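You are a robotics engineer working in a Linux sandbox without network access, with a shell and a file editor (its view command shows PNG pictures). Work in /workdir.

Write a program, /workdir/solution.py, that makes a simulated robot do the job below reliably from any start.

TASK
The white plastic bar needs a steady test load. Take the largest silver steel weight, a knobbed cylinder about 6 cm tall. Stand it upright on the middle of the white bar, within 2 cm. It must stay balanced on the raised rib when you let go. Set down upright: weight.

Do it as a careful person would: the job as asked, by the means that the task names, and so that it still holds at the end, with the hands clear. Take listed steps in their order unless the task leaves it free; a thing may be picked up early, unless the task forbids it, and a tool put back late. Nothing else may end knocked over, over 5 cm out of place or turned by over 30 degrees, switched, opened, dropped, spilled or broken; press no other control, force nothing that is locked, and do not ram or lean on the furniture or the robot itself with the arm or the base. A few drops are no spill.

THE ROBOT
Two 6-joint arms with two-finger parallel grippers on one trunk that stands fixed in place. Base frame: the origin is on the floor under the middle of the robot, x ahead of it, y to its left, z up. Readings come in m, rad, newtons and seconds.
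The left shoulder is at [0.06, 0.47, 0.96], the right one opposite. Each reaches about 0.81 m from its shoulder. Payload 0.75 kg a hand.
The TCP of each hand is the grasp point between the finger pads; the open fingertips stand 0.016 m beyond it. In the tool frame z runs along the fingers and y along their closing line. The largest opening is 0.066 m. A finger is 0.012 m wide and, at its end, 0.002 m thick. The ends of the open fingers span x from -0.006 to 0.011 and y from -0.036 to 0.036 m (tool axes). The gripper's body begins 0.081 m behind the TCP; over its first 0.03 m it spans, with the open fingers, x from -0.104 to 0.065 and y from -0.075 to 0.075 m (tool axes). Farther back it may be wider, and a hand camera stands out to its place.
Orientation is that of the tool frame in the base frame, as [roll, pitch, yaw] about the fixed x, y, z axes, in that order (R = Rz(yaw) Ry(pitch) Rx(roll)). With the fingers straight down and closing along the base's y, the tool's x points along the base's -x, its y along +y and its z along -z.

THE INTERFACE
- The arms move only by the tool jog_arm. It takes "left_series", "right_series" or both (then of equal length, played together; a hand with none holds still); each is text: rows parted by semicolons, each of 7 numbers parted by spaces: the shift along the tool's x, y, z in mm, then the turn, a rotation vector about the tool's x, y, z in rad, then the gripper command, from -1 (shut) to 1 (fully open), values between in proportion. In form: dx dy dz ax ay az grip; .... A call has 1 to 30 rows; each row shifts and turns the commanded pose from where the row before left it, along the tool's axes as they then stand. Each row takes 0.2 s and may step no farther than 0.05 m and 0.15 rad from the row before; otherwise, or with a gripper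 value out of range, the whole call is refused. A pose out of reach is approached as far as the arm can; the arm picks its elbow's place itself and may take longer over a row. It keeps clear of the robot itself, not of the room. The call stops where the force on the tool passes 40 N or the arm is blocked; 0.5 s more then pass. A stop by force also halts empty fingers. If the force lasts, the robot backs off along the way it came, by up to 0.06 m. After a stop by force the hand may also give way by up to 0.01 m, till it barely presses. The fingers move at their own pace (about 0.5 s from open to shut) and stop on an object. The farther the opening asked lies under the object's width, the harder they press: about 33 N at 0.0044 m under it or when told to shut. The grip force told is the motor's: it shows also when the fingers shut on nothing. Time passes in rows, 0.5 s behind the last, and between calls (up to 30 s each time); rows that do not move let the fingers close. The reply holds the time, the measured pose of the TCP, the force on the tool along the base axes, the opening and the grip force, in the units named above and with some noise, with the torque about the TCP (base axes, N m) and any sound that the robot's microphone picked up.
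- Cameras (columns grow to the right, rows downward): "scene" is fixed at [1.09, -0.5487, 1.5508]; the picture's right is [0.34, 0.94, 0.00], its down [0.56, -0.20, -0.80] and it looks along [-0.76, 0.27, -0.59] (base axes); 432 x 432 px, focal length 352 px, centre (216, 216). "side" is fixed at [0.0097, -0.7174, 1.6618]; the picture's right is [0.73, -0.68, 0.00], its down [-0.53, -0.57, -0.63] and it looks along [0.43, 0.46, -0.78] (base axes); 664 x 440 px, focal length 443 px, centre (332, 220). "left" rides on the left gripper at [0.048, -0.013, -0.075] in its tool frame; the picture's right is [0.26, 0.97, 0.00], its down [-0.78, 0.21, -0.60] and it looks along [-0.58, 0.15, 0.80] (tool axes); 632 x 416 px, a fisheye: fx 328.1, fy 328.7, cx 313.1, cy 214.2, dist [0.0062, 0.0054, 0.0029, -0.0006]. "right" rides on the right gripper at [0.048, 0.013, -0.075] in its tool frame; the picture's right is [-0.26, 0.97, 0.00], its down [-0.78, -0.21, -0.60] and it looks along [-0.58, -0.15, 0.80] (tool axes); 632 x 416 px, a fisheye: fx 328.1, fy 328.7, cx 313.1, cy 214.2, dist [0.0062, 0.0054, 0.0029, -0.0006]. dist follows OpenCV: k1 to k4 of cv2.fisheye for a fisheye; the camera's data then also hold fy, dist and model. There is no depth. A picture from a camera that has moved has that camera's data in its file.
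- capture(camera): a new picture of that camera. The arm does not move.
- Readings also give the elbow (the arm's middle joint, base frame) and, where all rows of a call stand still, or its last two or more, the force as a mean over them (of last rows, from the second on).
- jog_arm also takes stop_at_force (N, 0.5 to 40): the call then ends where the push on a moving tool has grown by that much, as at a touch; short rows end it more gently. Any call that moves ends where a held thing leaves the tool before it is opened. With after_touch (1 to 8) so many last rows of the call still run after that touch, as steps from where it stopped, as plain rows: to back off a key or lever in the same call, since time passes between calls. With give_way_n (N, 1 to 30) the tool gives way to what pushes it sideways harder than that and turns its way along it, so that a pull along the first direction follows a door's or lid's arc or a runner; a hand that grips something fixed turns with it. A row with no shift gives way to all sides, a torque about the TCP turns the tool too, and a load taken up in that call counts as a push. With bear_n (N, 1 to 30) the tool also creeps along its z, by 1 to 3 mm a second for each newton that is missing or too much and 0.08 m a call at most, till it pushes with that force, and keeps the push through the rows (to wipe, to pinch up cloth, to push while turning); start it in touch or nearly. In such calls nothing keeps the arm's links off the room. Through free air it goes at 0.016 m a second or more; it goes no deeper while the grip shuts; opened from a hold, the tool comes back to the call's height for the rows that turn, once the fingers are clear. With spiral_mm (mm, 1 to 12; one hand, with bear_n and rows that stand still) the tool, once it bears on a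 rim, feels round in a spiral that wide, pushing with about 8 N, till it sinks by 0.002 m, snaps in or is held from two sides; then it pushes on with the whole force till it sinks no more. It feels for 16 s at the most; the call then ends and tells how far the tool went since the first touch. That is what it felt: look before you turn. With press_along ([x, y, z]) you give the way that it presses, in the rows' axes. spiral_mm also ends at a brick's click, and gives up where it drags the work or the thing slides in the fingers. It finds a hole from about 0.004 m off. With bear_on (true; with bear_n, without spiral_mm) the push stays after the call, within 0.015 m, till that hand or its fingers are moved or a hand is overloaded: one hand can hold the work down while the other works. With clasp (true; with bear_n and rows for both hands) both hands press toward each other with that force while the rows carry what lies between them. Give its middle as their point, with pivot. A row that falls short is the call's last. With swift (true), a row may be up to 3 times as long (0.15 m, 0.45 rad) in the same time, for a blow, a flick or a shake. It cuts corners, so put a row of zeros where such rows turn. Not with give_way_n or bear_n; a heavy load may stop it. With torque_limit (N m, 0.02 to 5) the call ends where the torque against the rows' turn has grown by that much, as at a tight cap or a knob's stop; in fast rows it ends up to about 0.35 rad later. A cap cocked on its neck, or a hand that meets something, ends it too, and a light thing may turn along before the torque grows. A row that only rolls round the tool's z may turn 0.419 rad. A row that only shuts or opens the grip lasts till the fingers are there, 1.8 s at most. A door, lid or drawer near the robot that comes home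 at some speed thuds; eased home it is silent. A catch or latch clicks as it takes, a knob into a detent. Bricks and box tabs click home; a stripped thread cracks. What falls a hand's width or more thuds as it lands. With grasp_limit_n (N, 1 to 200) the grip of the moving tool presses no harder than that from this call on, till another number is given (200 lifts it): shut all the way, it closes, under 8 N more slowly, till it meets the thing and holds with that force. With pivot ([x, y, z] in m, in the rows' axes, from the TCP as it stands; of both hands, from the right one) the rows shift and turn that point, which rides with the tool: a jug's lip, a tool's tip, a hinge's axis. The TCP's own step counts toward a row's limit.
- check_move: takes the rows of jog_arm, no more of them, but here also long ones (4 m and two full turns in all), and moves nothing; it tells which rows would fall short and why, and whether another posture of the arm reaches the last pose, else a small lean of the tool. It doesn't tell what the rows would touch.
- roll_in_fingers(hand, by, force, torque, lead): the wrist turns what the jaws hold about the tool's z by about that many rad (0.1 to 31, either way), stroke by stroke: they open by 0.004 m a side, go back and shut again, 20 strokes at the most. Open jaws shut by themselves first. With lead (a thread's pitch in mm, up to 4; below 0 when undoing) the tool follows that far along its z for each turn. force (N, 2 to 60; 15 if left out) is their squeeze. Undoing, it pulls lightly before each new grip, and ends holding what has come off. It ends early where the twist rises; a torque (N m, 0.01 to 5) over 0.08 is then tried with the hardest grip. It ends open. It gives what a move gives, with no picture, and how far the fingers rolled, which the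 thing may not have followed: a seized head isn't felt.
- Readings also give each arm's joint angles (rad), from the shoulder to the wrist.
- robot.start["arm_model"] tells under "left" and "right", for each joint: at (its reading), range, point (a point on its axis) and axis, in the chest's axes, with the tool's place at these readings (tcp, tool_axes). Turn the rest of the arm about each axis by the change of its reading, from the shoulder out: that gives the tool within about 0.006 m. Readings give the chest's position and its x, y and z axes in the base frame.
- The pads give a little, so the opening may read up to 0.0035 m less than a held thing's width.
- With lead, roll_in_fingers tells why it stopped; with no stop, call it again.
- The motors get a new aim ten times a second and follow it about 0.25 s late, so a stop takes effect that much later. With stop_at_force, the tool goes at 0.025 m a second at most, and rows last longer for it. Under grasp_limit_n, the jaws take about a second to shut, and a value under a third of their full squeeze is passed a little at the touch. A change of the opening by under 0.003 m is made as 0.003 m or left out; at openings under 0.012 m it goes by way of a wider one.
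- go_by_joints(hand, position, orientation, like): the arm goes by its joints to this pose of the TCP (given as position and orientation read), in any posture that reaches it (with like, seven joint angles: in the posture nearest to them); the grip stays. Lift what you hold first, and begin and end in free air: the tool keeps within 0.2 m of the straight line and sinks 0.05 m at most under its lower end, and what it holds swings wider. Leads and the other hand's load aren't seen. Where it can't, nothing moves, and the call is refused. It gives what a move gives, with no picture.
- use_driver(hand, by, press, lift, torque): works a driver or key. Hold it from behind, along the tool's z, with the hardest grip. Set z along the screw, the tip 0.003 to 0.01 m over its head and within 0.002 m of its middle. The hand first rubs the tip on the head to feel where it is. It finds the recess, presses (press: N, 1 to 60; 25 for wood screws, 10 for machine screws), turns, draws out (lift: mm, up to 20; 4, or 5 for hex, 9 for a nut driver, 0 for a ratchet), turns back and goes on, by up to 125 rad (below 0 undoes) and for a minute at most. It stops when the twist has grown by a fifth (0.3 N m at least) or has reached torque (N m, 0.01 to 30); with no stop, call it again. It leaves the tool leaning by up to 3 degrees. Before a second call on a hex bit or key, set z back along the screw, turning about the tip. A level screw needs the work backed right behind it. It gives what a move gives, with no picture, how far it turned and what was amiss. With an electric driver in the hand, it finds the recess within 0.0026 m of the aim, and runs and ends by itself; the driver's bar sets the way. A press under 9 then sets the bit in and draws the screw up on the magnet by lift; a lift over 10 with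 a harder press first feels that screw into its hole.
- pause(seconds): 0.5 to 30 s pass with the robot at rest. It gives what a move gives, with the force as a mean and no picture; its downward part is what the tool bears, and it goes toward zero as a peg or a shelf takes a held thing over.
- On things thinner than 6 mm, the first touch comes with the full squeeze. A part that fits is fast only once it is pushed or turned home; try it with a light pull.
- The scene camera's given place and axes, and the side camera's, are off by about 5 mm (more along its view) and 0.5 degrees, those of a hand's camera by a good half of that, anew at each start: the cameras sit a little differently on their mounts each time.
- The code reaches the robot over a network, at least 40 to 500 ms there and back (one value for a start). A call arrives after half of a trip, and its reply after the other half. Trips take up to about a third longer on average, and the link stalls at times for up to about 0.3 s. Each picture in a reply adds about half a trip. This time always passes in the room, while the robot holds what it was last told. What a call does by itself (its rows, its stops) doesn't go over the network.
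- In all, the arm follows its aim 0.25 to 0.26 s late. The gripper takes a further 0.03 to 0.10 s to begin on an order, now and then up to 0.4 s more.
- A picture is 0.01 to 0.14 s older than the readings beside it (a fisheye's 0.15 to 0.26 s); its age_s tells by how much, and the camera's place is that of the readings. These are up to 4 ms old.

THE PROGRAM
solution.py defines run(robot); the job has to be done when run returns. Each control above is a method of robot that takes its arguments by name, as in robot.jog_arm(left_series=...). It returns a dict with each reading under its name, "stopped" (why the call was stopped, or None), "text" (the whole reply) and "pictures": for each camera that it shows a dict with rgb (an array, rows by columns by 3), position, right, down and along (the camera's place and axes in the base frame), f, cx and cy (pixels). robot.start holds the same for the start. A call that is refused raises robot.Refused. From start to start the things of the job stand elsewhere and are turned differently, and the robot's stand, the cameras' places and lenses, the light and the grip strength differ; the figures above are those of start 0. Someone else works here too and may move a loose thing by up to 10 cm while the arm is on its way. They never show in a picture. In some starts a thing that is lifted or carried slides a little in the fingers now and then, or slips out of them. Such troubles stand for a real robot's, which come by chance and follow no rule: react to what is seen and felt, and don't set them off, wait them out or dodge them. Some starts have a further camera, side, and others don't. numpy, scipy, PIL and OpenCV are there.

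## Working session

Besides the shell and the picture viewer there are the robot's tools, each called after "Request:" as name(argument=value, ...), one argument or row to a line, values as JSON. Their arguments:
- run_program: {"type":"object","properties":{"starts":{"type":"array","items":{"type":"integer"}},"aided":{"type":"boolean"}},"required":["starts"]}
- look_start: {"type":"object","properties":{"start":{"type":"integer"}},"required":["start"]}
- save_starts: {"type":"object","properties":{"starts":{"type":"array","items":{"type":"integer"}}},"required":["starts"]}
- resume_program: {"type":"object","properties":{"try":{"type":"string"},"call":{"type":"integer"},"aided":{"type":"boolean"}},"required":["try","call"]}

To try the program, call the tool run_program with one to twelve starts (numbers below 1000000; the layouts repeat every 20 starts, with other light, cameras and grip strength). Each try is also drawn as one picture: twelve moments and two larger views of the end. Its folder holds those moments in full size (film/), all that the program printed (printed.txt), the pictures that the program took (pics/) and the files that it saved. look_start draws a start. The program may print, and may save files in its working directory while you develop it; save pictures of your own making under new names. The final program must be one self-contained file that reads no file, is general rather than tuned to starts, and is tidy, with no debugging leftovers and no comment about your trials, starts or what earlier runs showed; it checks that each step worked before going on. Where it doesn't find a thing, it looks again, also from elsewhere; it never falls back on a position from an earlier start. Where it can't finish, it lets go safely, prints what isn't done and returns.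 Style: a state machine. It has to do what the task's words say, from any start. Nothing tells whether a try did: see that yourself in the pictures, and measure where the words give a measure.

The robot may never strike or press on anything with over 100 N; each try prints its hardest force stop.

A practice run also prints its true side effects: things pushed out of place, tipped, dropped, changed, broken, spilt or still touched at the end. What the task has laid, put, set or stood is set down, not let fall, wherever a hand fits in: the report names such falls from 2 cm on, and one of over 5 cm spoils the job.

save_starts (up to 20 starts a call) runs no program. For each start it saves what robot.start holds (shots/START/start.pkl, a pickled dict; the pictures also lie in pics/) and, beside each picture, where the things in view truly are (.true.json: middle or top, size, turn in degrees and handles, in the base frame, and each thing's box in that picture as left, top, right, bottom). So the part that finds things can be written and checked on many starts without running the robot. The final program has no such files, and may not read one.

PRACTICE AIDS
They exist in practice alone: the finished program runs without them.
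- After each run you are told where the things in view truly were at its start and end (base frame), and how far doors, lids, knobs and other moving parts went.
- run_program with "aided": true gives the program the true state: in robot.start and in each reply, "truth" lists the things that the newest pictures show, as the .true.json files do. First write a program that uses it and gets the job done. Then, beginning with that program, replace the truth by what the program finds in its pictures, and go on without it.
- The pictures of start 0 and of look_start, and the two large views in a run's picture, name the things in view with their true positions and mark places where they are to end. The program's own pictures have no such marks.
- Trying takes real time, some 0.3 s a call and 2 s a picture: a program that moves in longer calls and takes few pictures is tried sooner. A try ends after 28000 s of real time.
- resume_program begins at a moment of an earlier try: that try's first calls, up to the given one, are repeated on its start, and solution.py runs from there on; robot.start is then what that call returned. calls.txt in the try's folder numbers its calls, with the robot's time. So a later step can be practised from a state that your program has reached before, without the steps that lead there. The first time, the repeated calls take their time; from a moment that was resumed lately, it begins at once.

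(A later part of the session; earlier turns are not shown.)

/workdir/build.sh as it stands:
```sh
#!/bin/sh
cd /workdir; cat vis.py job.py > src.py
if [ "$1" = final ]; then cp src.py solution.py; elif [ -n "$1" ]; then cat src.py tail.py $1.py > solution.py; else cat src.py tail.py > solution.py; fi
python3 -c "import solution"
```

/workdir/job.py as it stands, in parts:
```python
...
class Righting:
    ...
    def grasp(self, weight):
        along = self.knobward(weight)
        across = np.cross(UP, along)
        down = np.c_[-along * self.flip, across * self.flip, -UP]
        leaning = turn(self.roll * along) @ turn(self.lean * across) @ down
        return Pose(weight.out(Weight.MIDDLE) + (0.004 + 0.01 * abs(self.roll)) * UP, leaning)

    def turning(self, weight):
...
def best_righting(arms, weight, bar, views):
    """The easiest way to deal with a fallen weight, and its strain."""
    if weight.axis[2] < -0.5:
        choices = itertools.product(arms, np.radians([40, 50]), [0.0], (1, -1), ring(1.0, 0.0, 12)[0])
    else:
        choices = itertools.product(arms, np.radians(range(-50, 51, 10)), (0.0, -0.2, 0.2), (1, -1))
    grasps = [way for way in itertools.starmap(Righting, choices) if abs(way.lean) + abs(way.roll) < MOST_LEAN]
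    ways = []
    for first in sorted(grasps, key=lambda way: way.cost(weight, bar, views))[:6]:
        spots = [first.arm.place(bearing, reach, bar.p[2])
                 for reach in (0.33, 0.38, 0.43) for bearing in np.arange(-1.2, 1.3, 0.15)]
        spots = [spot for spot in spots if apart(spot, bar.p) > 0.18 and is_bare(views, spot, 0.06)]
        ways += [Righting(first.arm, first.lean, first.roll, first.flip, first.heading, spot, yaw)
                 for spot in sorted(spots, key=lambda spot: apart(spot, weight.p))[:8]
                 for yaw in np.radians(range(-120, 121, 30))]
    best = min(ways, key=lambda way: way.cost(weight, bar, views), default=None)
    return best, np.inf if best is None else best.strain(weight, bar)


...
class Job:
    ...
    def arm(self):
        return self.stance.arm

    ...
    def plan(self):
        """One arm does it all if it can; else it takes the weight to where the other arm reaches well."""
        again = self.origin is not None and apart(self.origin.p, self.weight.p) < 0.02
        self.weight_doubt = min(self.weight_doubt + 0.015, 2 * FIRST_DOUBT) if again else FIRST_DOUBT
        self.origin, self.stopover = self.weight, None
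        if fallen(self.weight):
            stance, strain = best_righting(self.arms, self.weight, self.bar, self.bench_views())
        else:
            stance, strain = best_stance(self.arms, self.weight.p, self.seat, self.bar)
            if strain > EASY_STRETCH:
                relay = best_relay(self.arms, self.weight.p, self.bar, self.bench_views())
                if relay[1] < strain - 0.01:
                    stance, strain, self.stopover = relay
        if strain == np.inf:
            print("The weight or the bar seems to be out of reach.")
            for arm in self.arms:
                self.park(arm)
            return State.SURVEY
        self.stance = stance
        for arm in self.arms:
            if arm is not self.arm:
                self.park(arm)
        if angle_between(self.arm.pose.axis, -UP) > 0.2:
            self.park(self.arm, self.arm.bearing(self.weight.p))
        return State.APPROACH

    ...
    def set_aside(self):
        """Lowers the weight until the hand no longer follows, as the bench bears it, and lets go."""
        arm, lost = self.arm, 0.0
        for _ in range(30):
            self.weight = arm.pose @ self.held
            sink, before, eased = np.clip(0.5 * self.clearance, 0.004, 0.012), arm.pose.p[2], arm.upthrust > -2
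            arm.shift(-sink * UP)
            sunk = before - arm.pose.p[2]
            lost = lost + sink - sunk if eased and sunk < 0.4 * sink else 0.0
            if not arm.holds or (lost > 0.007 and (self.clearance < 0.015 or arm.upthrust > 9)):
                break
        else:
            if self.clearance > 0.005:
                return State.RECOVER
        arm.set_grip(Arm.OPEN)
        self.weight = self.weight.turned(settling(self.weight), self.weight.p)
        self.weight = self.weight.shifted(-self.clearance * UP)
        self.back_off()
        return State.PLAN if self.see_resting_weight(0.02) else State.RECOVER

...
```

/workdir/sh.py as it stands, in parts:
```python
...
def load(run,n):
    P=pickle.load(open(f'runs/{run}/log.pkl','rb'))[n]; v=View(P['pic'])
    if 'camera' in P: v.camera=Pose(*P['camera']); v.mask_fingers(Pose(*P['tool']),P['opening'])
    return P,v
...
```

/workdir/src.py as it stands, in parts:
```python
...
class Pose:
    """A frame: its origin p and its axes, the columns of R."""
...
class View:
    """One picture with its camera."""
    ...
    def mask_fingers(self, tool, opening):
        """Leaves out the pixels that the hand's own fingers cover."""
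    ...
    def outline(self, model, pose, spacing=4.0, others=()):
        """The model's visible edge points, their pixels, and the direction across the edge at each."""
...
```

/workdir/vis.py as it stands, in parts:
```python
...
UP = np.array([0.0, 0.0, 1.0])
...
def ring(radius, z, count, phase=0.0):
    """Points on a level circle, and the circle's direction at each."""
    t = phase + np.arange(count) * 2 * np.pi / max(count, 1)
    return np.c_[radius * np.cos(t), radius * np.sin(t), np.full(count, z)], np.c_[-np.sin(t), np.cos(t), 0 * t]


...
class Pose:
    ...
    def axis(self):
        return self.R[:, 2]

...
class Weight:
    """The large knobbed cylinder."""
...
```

```bash
cd /workdir && export OMP_NUM_THREADS=1 && cat > q5.py <<'E'
import pickle,sys,numpy as np,cv2
from src import *
P=pickle.load(open(f'runs/{sys.argv[1]}/log.pkl','rb'))
T=[]
for i in map(int,sys.argv[2:]):
    p=P[i]; v=View(p['pic']); v.camera=Pose(*p['camera']); v.mask_fingers(Pose(*p['tool']),p['opening'])
    im=cv2.resize(np.clip(p['pic']['rgb']*1.5,0,255).astype(np.uint8),None,fx=2,fy=2)
    for c,col in zip((p['calls'][0],p['calls'][-1]),((255,0,0),(0,255,0))):
        _,px,_=v.outline(Weight,Pose(*c[4]))
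        for x,y in px*2+.5: cv2.circle(im,(int(x),int(y)),1,col,-1)
    T.append(im[130:730,330:930])
cv2.imwrite('v/q5.png',np.vstack([np.hstack(T[:2]),np.hstack(T[2:4])])[...,::-1])
E
python3 q5.py 027_start3 13 14 59 74; python3 - <<'E'
import glob,re,numpy as np
out=[]
for f in glob.glob('/workdir/runs/02[1-9]*/out.txt'):
    L=open(f).read().split('\n'); on=False; prev=None
    for l in L:
        if l.startswith('STATE'): on='State.SET_ASIDE' in l or 'State.LOWER' in l; prev=None
        if 'grip 0.0' in l: on=False
        m=re.search(r'move \w t \S+ at (\[.*?\]) miss (\[.*?\]).* F (\[.*?\])',l)
        if on and m:
            z=eval(m[1])[2]
            if prev is not None and prev-z>0.003: out.append((eval(m[3])[2],round(prev-z,3),z,f[14:-8]))
            prev=z
print(len(out),sorted(out)[::-1][:12])
E
```

```text
291 [(23.0, 0.003, 0.82, '027_start3'), (22.0, 0.003, 0.823, '027_start3'), (8.0, 0.005, 0.828, '027_start3'), (6.0, 0.004, 0.836, '024_start340'), (5.0, 0.012, 0.87, '022_start314'), (5.0, 0.006, 0.842, '022_start313'), (5.0, 0.004, 0.864, '022_start301'), (5.0, 0.003, 0.877, '024_start331'), (4.0, 0.014, 0.843, '022_start314'), (4.0, 0.013, 0.876, '022_start310'), (4.0, 0.012, 0.882, '022_start314'), (4.0, 0.011, 0.894, '022_start314')]
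```

View /workdir/v/q5.png

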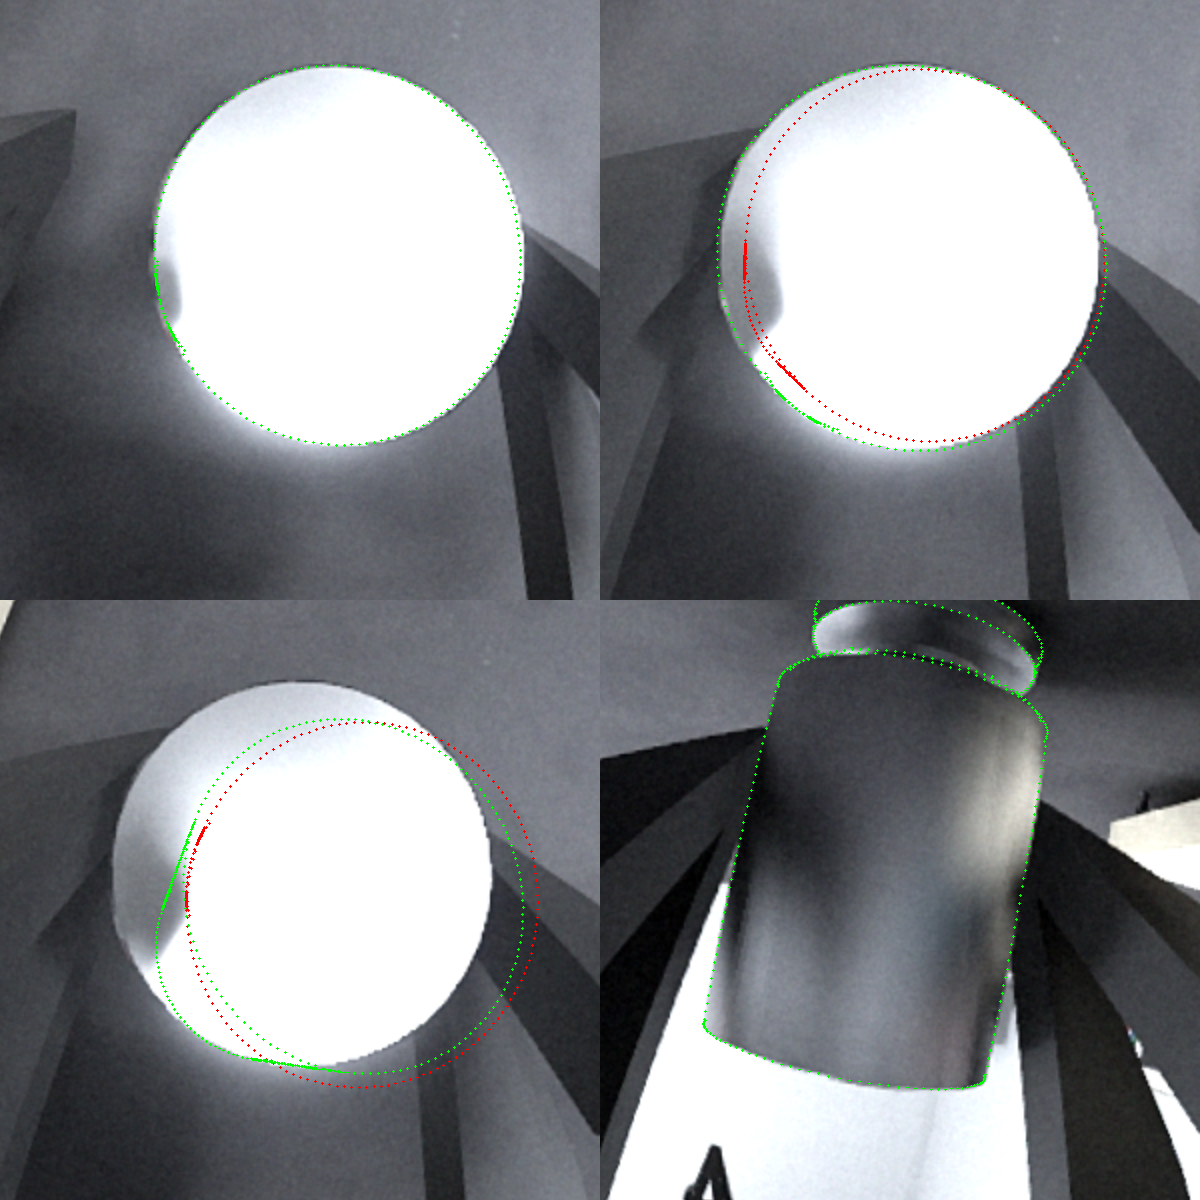

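```bash
cd /workdir && export OMP_NUM_THREADS=1 && python3 - <<'E'
s=open('job.py').read()
def rep(a,b):
    global s
    assert s.count(a)==1,(s.count(a),a)
    s=s.replace(a,b)
rep('''    if weight.axis[2] < -0.5:
        choices = itertools.product(arms, np.radians([40, 50]), [0.0], (1, -1), ring(1.0, 0.0, 12)[0])
''','''    if weight.axis[2] < -0.5:   # the hand's camera goes below, as from above it sees a mere disc
        choices = itertools.product(arms, np.radians([50]), [0.0], [-1], ring(1.0, 0.0, 16)[0])
''')
rep('''        return Pose(weight.out(Weight.MIDDLE) + (0.004 + 0.01 * abs(self.roll)) * UP, leaning)
''','''        return Pose(weight.out(Weight.MIDDLE) - (0.006 + 0.012 * abs(self.roll)) * leaning[:, 2], leaning)
''')
rep('''            if not arm.holds or (lost > 0.007 and (self.clearance < 0.015 or arm.upthrust > 9)):
                break
''','''            if not arm.holds or sum([lost > 0.007, self.clearance < 0.015, arm.upthrust > 10]) >= 2:
                break
''')
rep('''        """Lowers the weight until the hand no longer follows, as the bench bears it, and lets go."""
''','''        """Lowers the weight and lets go on two of three signs: the hand lags, it is low, it is pushed up."""
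''')
open('job.py','w').write(s)
E
./build.sh res
```

```text
(no output)
```

Request:
resume_program(
  try="026_start3",
  call=73,
  aided=true,
)

```text
start 3: the program ran to its end; ended at 491 s after 161 calls; force stops 0; side effects: none; picture: runs/030_start3/film.png
truly, at the start (base frame, m): 500 g test weight middle [0.43, -0.12, 0.831], turned -90.0 degrees; white bar middle [0.45, 0.08, 0.818], turned -90.0 degrees; meter switch middle [0.563, -0.267, 0.857], turned to 60.0 degrees (shut 0.0, open 60.0); log button middle [0.537, -0.335, 0.852], slid to -0.0 (shut 0.0, open 0.004); tare button middle [0.575, -0.313, 0.852], slid to -0.0 (shut 0.0, open 0.004); clear button middle [0.575, -0.357, 0.852], slid to -0.0 (shut 0.0, open 0.004); unit dial middle [0.563, -0.403, 0.857], turned to -40.0 degrees (shut -40.0, open 40.0); rubber tip middle [0.695, -0.175, 0.937], turned -90.0 degrees; touch probe middle [0.695, -0.175, 0.872], turned -90.0 degrees; probe stand middle [0.695, -0.175, 0.827], turned -90.0 degrees; turntable middle [0.704, 0.0, 0.909], turned to 90.0 degrees (shut 0.0, open 90.0); plus jog button middle [0.542, 0.273, 0.856], slid to -0.0 (shut 0.0, open 0.004); force plate middle [0.722, 0.0, 0.937], slid to -0.0 (shut 0.0, open 0.0); 20 g test weight middle [0.54, -0.513, 0.819], turned -90.0 degrees; stop knob middle [0.593, 0.249, 0.879], slid to 0.0 (shut 0.0, open 0.008); minus jog button middle [0.542, 0.313, 0.856], slid to -0.0 (shut 0.0, open 0.004)
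truly, at the end (base frame, m): 500 g test weight middle [0.453, 0.081, 0.868], turned 46.0 degrees; white bar middle [0.454, 0.08, 0.818], turned -89.0 degrees; unit dial middle [0.563, -0.403, 0.857], turned to -40.0 degrees (shut -40.0, open 40.0); log button middle [0.537, -0.335, 0.852], slid to -0.0 (shut 0.0, open 0.004); 20 g test weight middle [0.54, -0.513, 0.819], turned -90.0 degrees; 50 g test weight middle [0.54, -0.541, 0.822], turned -90.0 degrees; 100 g test weight middle [0.54, -0.575, 0.826], turned -90.0 degrees; clear button middle [0.575, -0.357, 0.852], slid to -0.0 (shut 0.0, open 0.004); 200 g test weight middle [0.54, -0.615, 0.831], turned -90.0 degrees; weight block middle [0.54, -0.569, 0.808], turned -90.0 degrees; plus jog button middle [0.542, 0.273, 0.856], slid to -0.0 (shut 0.0, open 0.004); tare button middle [0.575, -0.313, 0.852], slid to -0.0 (shut 0.0, open 0.004); meter switch middle [0.563, -0.267, 0.857], turned to 60.0 degrees (shut 0.0, open 60.0); stop knob middle [0.593, 0.249, 0.879], slid to 0.0 (shut 0.0, open 0.008); angle dial middle [0.631, 0.307, 0.861], turned to 120.0 degrees (shut -120.0, open 120.0); test log card middle [0.645, -0.6, 0.8], turned -86.0 degrees
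truly, parts that move: meter switch turns from 0 (shut) to 60 (open) degrees: 60 at the start, 60 to 60 on the way, 60 at the end; log button slides from 0 (shut) to 4 (open) mm: -0 at the start, -0 to -0 on the way, -0 at the end; tare button slides from 0 (shut) to 4 (open) mm: -0 at the start, -0 to -0 on the way, -0 at the end; clear button slides from 0 (shut) to 4 (open) mm: -0 at the start, -0 to -0 on the way, -0 at the end; unit dial turns from -40 (shut) to 40 (open) degrees: -40 at the start, -40 to -40 on the way, -40 at the end; turntable turns from 0 (shut) to 90 (open) degrees: 90 at the start, 90 to 90 on the way, 90 at the end; plus jog button slides from 0 (shut) to 4 (open) mm: -0 at the start, -0 to -0 on the way, -0 at the end; force plate slides from 0 (shut) to 0 (open) mm: -0 at the start, -0 to -0 on the way, -0 at the end
The weight or the bar seems to be out of reach.
The weight stands on the middle of the rib.
survey plan(l lean50) approach grasp turn_up set_aside plan(l lean50) survey plan(l lean40) approach grasp turn_up set_aside plan(l35/-12) approach grasp carry align lower release check
```

```bash
cd /workdir && python3 lg.py 030_start3 | grep -v 'seek\|^[0-9]*  | p' | cut -c1-200 | sed -n 9,66p
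```

```text
31 l [0.338,0.094,0.864] miss[2,-0,1] lead[1,6,-12] rot[-0,0,-0] F[-10,10,6] | p11c18 T[-104,-12,-37]180° W.76~1
32 l [0.336,0.08,0.846] miss[-1,-0,1] lead[2,6,-12] rot[0,-0,-0] F[-9,10,5] | p12c20 T[-104,-12,-37]180° W.75~1
33 l [0.338,0.069,0.834] miss[1,0,-0] lead[0,6,-12] rot[0,0,0] F[-8,10,6] | p13c22 T[-104,-12,-37]180° W.76~0
34 STATE approach -> State.GRASP
35 grip 0.0 -> 0.0374 20.1 | p14c24 T[-105,-13,-37]180° W.72~0 h[4,-1,9]
36 STATE grasp -> State.TURN_UP
37 l [0.338,0.07,0.884] miss[-1,1,-3] lead[6,1,16] rot[0,-0,-0] F[-2,-1,-16] | p15c26 T[-106,-13,16]179° W.77~0 h[3,-1,9]
38 l [0.336,0.28,0.893] miss[4,-4,10] lead[-0,8,-6] rot[-2,-1,-1] F[-6,10,-3] | p16c28 T[-126,204,11]95° W.68~1 h[4,-1,8]
39 STATE turn_up -> State.SET_ASIDE
40 l [0.334,0.281,0.88] miss[-2,2,-1] lead[2,7,-6] rot[0,0,-0] F[-10,14,-2]
41 l [0.336,0.28,0.87] miss[2,-2,1] lead[0,8,-7] rot[0,-0,0] F[-5,4,-0]
42 l [0.337,0.277,0.858] miss[2,-2,1] lead[-1,10,-8] rot[-0,-0,-0] F[-2,2,1]
43 l [0.338,0.276,0.846] miss[1,-1,0] lead[-2,12,-8] rot[-0,-0,0] F[3,-3,1]
44 l [0.337,0.277,0.835] miss[-1,1,0] lead[-1,11,-8] rot[0,0,0] F[-1,2,1]
45 l [0.338,0.276,0.833] miss[1,-1,5] lead[-2,12,-13] rot[0,-0,0] F[-2,-0,9]
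46 l [0.338,0.276,0.833] miss[0,0,6] lead[-2,12,-19] rot[0,-1,-0] F[-2,-3,21]
47 grip 0.066 -> 0.0659 0.2
48 l [0.336,0.28,0.834] miss[-3,5,-15] lead[0,8,4] rot[1,1,-0] F[5,-5,-10]
49 l [0.338,0.278,0.85] miss[2,-2,0] lead[-2,10,3] rot[-0,0,0] F[10,-11,-8]
50 l [0.332,0.233,0.891] miss[2,6,11] lead[-2,4,-8] rot[-1,-1,0] F[-9,14,-0] | p17c40 T[-124,201,-49]90° W.79~13 W.79~13 W.79~13 W.79~13 W.79~13
51 STATE set_aside -> State.PLAN
56 l [0.328,0.234,0.97] miss[-4,1,-14] lead[2,4,6] rot[2,1,0] F[-1,2,-10]
57 l [0.328,0.234,0.984] miss[0,-0,-0] lead[1,4,6] rot[0,0,-0] F[0,-0,-9]
58 l [0.363,0.471,1.082] miss[3,1,2] lead[-5,3,4] rot[-2,0,-0] F[16,-1,7]
59 STATE plan -> State.SURVEY left lean 50 roll 0.0 flip -1 yaw -30 spot [0.332 0.284 0.804]
66   s
78   s
79   s B.00/.00~0 B.00/.00~0 B.00/.00~0 B.00/.00~0 B.00/.00~0 | p26c52scene T[-124,201,-49]90°
85   s
97   s
98   s B.00/.00~0 B.00/.00~0 B.00/.00~0 B.00/.00~0 B.00/.00~0
99 l [0.29,0.28,1.086] miss[1,3,6] lead[-3,2,-2] rot[0,-2,0] F[12,-9,7]
100 r [0.29,-0.277,1.084] miss[1,-0,4] lead[-1,0,-4] rot[0,-1,-0] F[0,-1,7] | p30c58scene T[-124,201,-49]90°
107   s
119   s B.00/.09~7 B.00/.11~7 B.00/.00~0 B.10/.14~3 B.08/.16~10
120 l [0.168,0.194,1.086] miss[-1,4,6] lead[-0,-1,-8] rot[-1,-2,0] F[0,5,-2]
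121 r [0.17,-0.19,1.078] miss[1,0,-2] lead[-2,-0,-2] rot[-1,0,-0] F[0,-0,4] | p34c64scene T[-124,201,-49]90°
141 STATE survey -> State.PLAN
146 r [0.359,-0.466,1.078] miss[-1,4,-2] lead[-0,-2,1] rot[1,1,0] F[13,0,6]
147 STATE plan -> State.APPROACH left lean 40 roll 0.0 flip 1 yaw -60 spot [0.39  0.47  0.802]
148 grip 0.066 -> 0.0659 0.1
149 l [0.344,0.382,0.998] miss[3,-5,-2] lead[-3,5,-6] rot[-3,-0,-0] F[7,1,5]
150 l [0.342,0.384,0.895] miss[0,-2,3] lead[-4,7,-8] rot[-0,-1,0] F[3,2,7] | p42c77 T[-124,201,-49]90° W.70~15 W.70~34 W.70~31 W.70~7 W.69~34
151 l [0.328,0.318,0.881] miss[3,-0,1] lead[-5,8,-10] rot[0,-0,0] F[3,1,6] | p43c79 T[-124,201,-49]90° W.67~5 W.67~6 W.34~5 W.67~10 W.67~4
152 l [0.327,0.301,0.854] miss[1,-0,-0] lead[-5,8,-9] rot[-0,0,0] F[5,-0,7] | p44c81 T[-124,201,-49]90° W.70~1
153 l [0.325,0.29,0.837] miss[-1,-0,0] lead[-4,9,-9] rot[0,0,-0] F[-3,2,6] | p45c83 T[-124,201,-49]90° W.66~1
154 l [0.325,0.28,0.826] miss[-1,-1,1] lead[-2,10,-10] rot[0,0,-0] F[-4,3,7] | p46c85 T[-124,201,-49]90° W.68~0
155 STATE approach -> State.GRASP
156 grip 0.0 -> 0.0374 20.2 | p47c87 T[-122,200,-49]90° W.67~2 h[-6,-3,2]
157 STATE grasp -> State.TURN_UP
158 l [0.326,0.282,0.89] miss[-0,4,-1] lead[4,6,6] rot[0,-0,0] F[-1,-0,-17] | p48c89 T[-122,202,17]90° W.69~0 h[-6,-3,2]
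159 l [0.394,0.466,0.889] miss[4,-4,2] lead[-5,11,-2] rot[-2,-2,-0] F[4,-0,2] | p49c92 T[-67,397,10]5° W.74~1 h[-5,-3,2]
160 l [0.39,0.468,0.888] miss[-5,3,-2] lead[-1,8,0] rot[0,0,-0] F[-10,7,-2]
161 STATE turn_up -> State.SET_ASIDE
162 l [0.391,0.467,0.878] miss[2,-1,2] lead[-2,10,-2] rot[0,-0,0] F[-3,1,2]
163 l [0.392,0.465,0.866] miss[2,-2,1] lead[-4,12,-3] rot[-0,-0,-0] F[2,-2,3]
164 l [0.393,0.466,0.855] miss[0,0,1] lead[-4,11,-4] rot[0,0,-0] F[2,-2,3]
165 l [0.393,0.467,0.845] miss[0,1,-0] lead[-4,10,-3] rot[-0,0,-0] F[-3,-1,2]
```

```bash
cd /workdir && python3 lg.py 030_start3 60 141 | grep 'seek Fallen\|seek Bar\|^[0-9]* [lr] ' | cut -c1-150; python3 - <<'E'
import pickle,numpy as np,cv2
P=pickle.load(open('runs/030_start3/log.pkl','rb'))
ims=[cv2.resize(P[i]['pic']['rgb'],(500,400)) for i in (18,19,20,22,23,24)]
cv2.imwrite('v/q6.png',np.vstack([np.hstack(ims[:3]),np.hstack(ims[3:])])[...,::-1])
E
```

```text
64   seek Bar [(0.8,[0.445,0.082,0.804]),(0.16,[0.453,0.078,0.801])
65   seek Bar [(0.77,[0.455,0.08,0.803]),(0.33,[0.653,-0.582,0.801])
67   seek Bar [(0.51,[0.618,-0.565,0.787]),(0.48,[0.583,-0.378,0.815])
72   seek FallenWeight [(0.36,[0.477,0.082,0.819]),(0.35,[0.435,0.078,0.819])
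74   seek FallenWeight [(0.47,[0.328,0.247,0.82]),(0.41,[0.471,0.096,0.82])
76   seek FallenWeight [(0.41,[0.41,0.196,0.866]),(0.37,[0.401,0.13,0.8])
83   seek Bar [(0.8,[0.445,0.082,0.804]),(0.17,[0.453,0.079,0.8])
84   seek Bar [(0.75,[0.455,0.08,0.803]),(0.33,[0.653,-0.582,0.8])
86   seek Bar [(0.53,[0.619,-0.565,0.787]),(0.49,[0.581,-0.378,0.818])
91   seek FallenWeight [(0.34,[0.417,0.122,0.819]),(0.34,[0.477,0.082,0.819])
93   seek FallenWeight [(0.44,[0.329,0.247,0.819]),(0.41,[0.471,0.083,0.818])
95   seek FallenWeight [(0.42,[0.408,0.199,0.869]),(0.37,[0.461,0.131,0.787])
99 l [0.29,0.28,1.086] miss[1,3,6] lead[-3,2,-2] rot[0,-2,0] F[12,-9,7]
100 r [0.29,-0.277,1.084] miss[1,-0,4] lead[-1,0,-4] rot[0,-1,-0] F[0,-1,7] | p30c58scene T[-124,201,-49]90°
104   seek Bar [(0.8,[0.445,0.082,0.804]),(0.18,[0.453,0.078,0.801])
105   seek Bar [(0.76,[0.455,0.08,0.803]),(0.33,[0.653,-0.581,0.801])
106   seek Bar [(0.82,[0.46,0.104,0.794]),(0.57,[0.606,0.459,0.8])
112   seek FallenWeight [(0.36,[0.471,0.122,0.819]),(0.34,[0.46,0.069,0.819])
114   seek FallenWeight [(0.47,[0.329,0.247,0.82]),(0.4,[0.327,0.295,0.819])
116   seek FallenWeight [(0.48,[0.554,0.293,0.844]),(0.4,[0.434,0.137,0.805])
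118   seek FallenWeight [(0.31,[0.214,0.042,0.813]),(0.27,[0.214,0.075,0.804])
120 l [0.168,0.194,1.086] miss[-1,4,6] lead[-0,-1,-8] rot[-1,-2,0] F[0,5,-2]
121 r [0.17,-0.19,1.078] miss[1,0,-2] lead[-2,-0,-2] rot[-1,0,-0] F[0,-0,4] | p34c64scene T[-124,201,-49]90°
125   seek Bar [(0.8,[0.444,0.082,0.803]),(0.2,[0.451,0.082,0.8])
126   seek Bar [(0.78,[0.455,0.08,0.802]),(0.33,[0.653,-0.582,0.8])
127   seek Bar [(0.41,[0.646,-0.329,0.778]),(0.39,[0.649,-0.327,0.78])
128   seek Bar [(0.77,[0.427,0.072,0.781]),(0.39,[0.532,0.26,0.826])
133   seek FallenWeight [(0.36,[0.422,0.122,0.819]),(0.36,[0.474,0.042,0.821])
135   seek FallenWeight [(0.4,[0.342,0.296,0.819]),(0.4,[0.471,0.08,0.819])
137   seek FallenWeight [(0.55,[0.343,0.268,0.833]),(0.5,[0.353,0.327,0.827])
139   seek FallenWeight [(0.58,[0.319,0.266,0.804]),(0.43,[0.31,0.245,0.82])
```

View /workdir/v/q6.png

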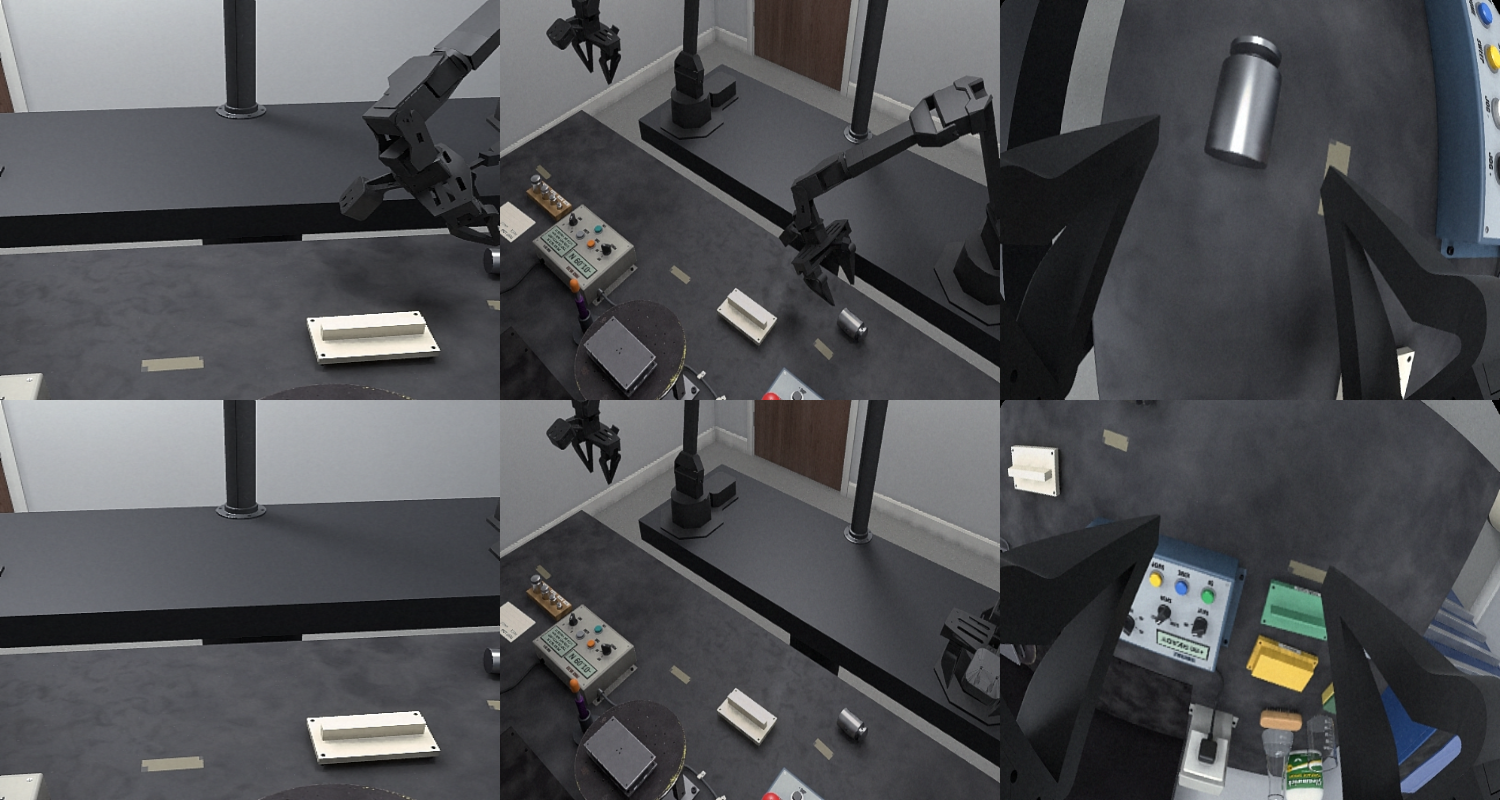

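```bash
cd /workdir && export OMP_NUM_THREADS=1 && sed -i 's/print("The weight or the bar seems to be out of reach.")/print("No way to move the weight is found from here.")/' job.py && cp job.py job_v7.py && cp vis.py vis_v5.py && ./build.sh drop
```

```text
(no output)
```

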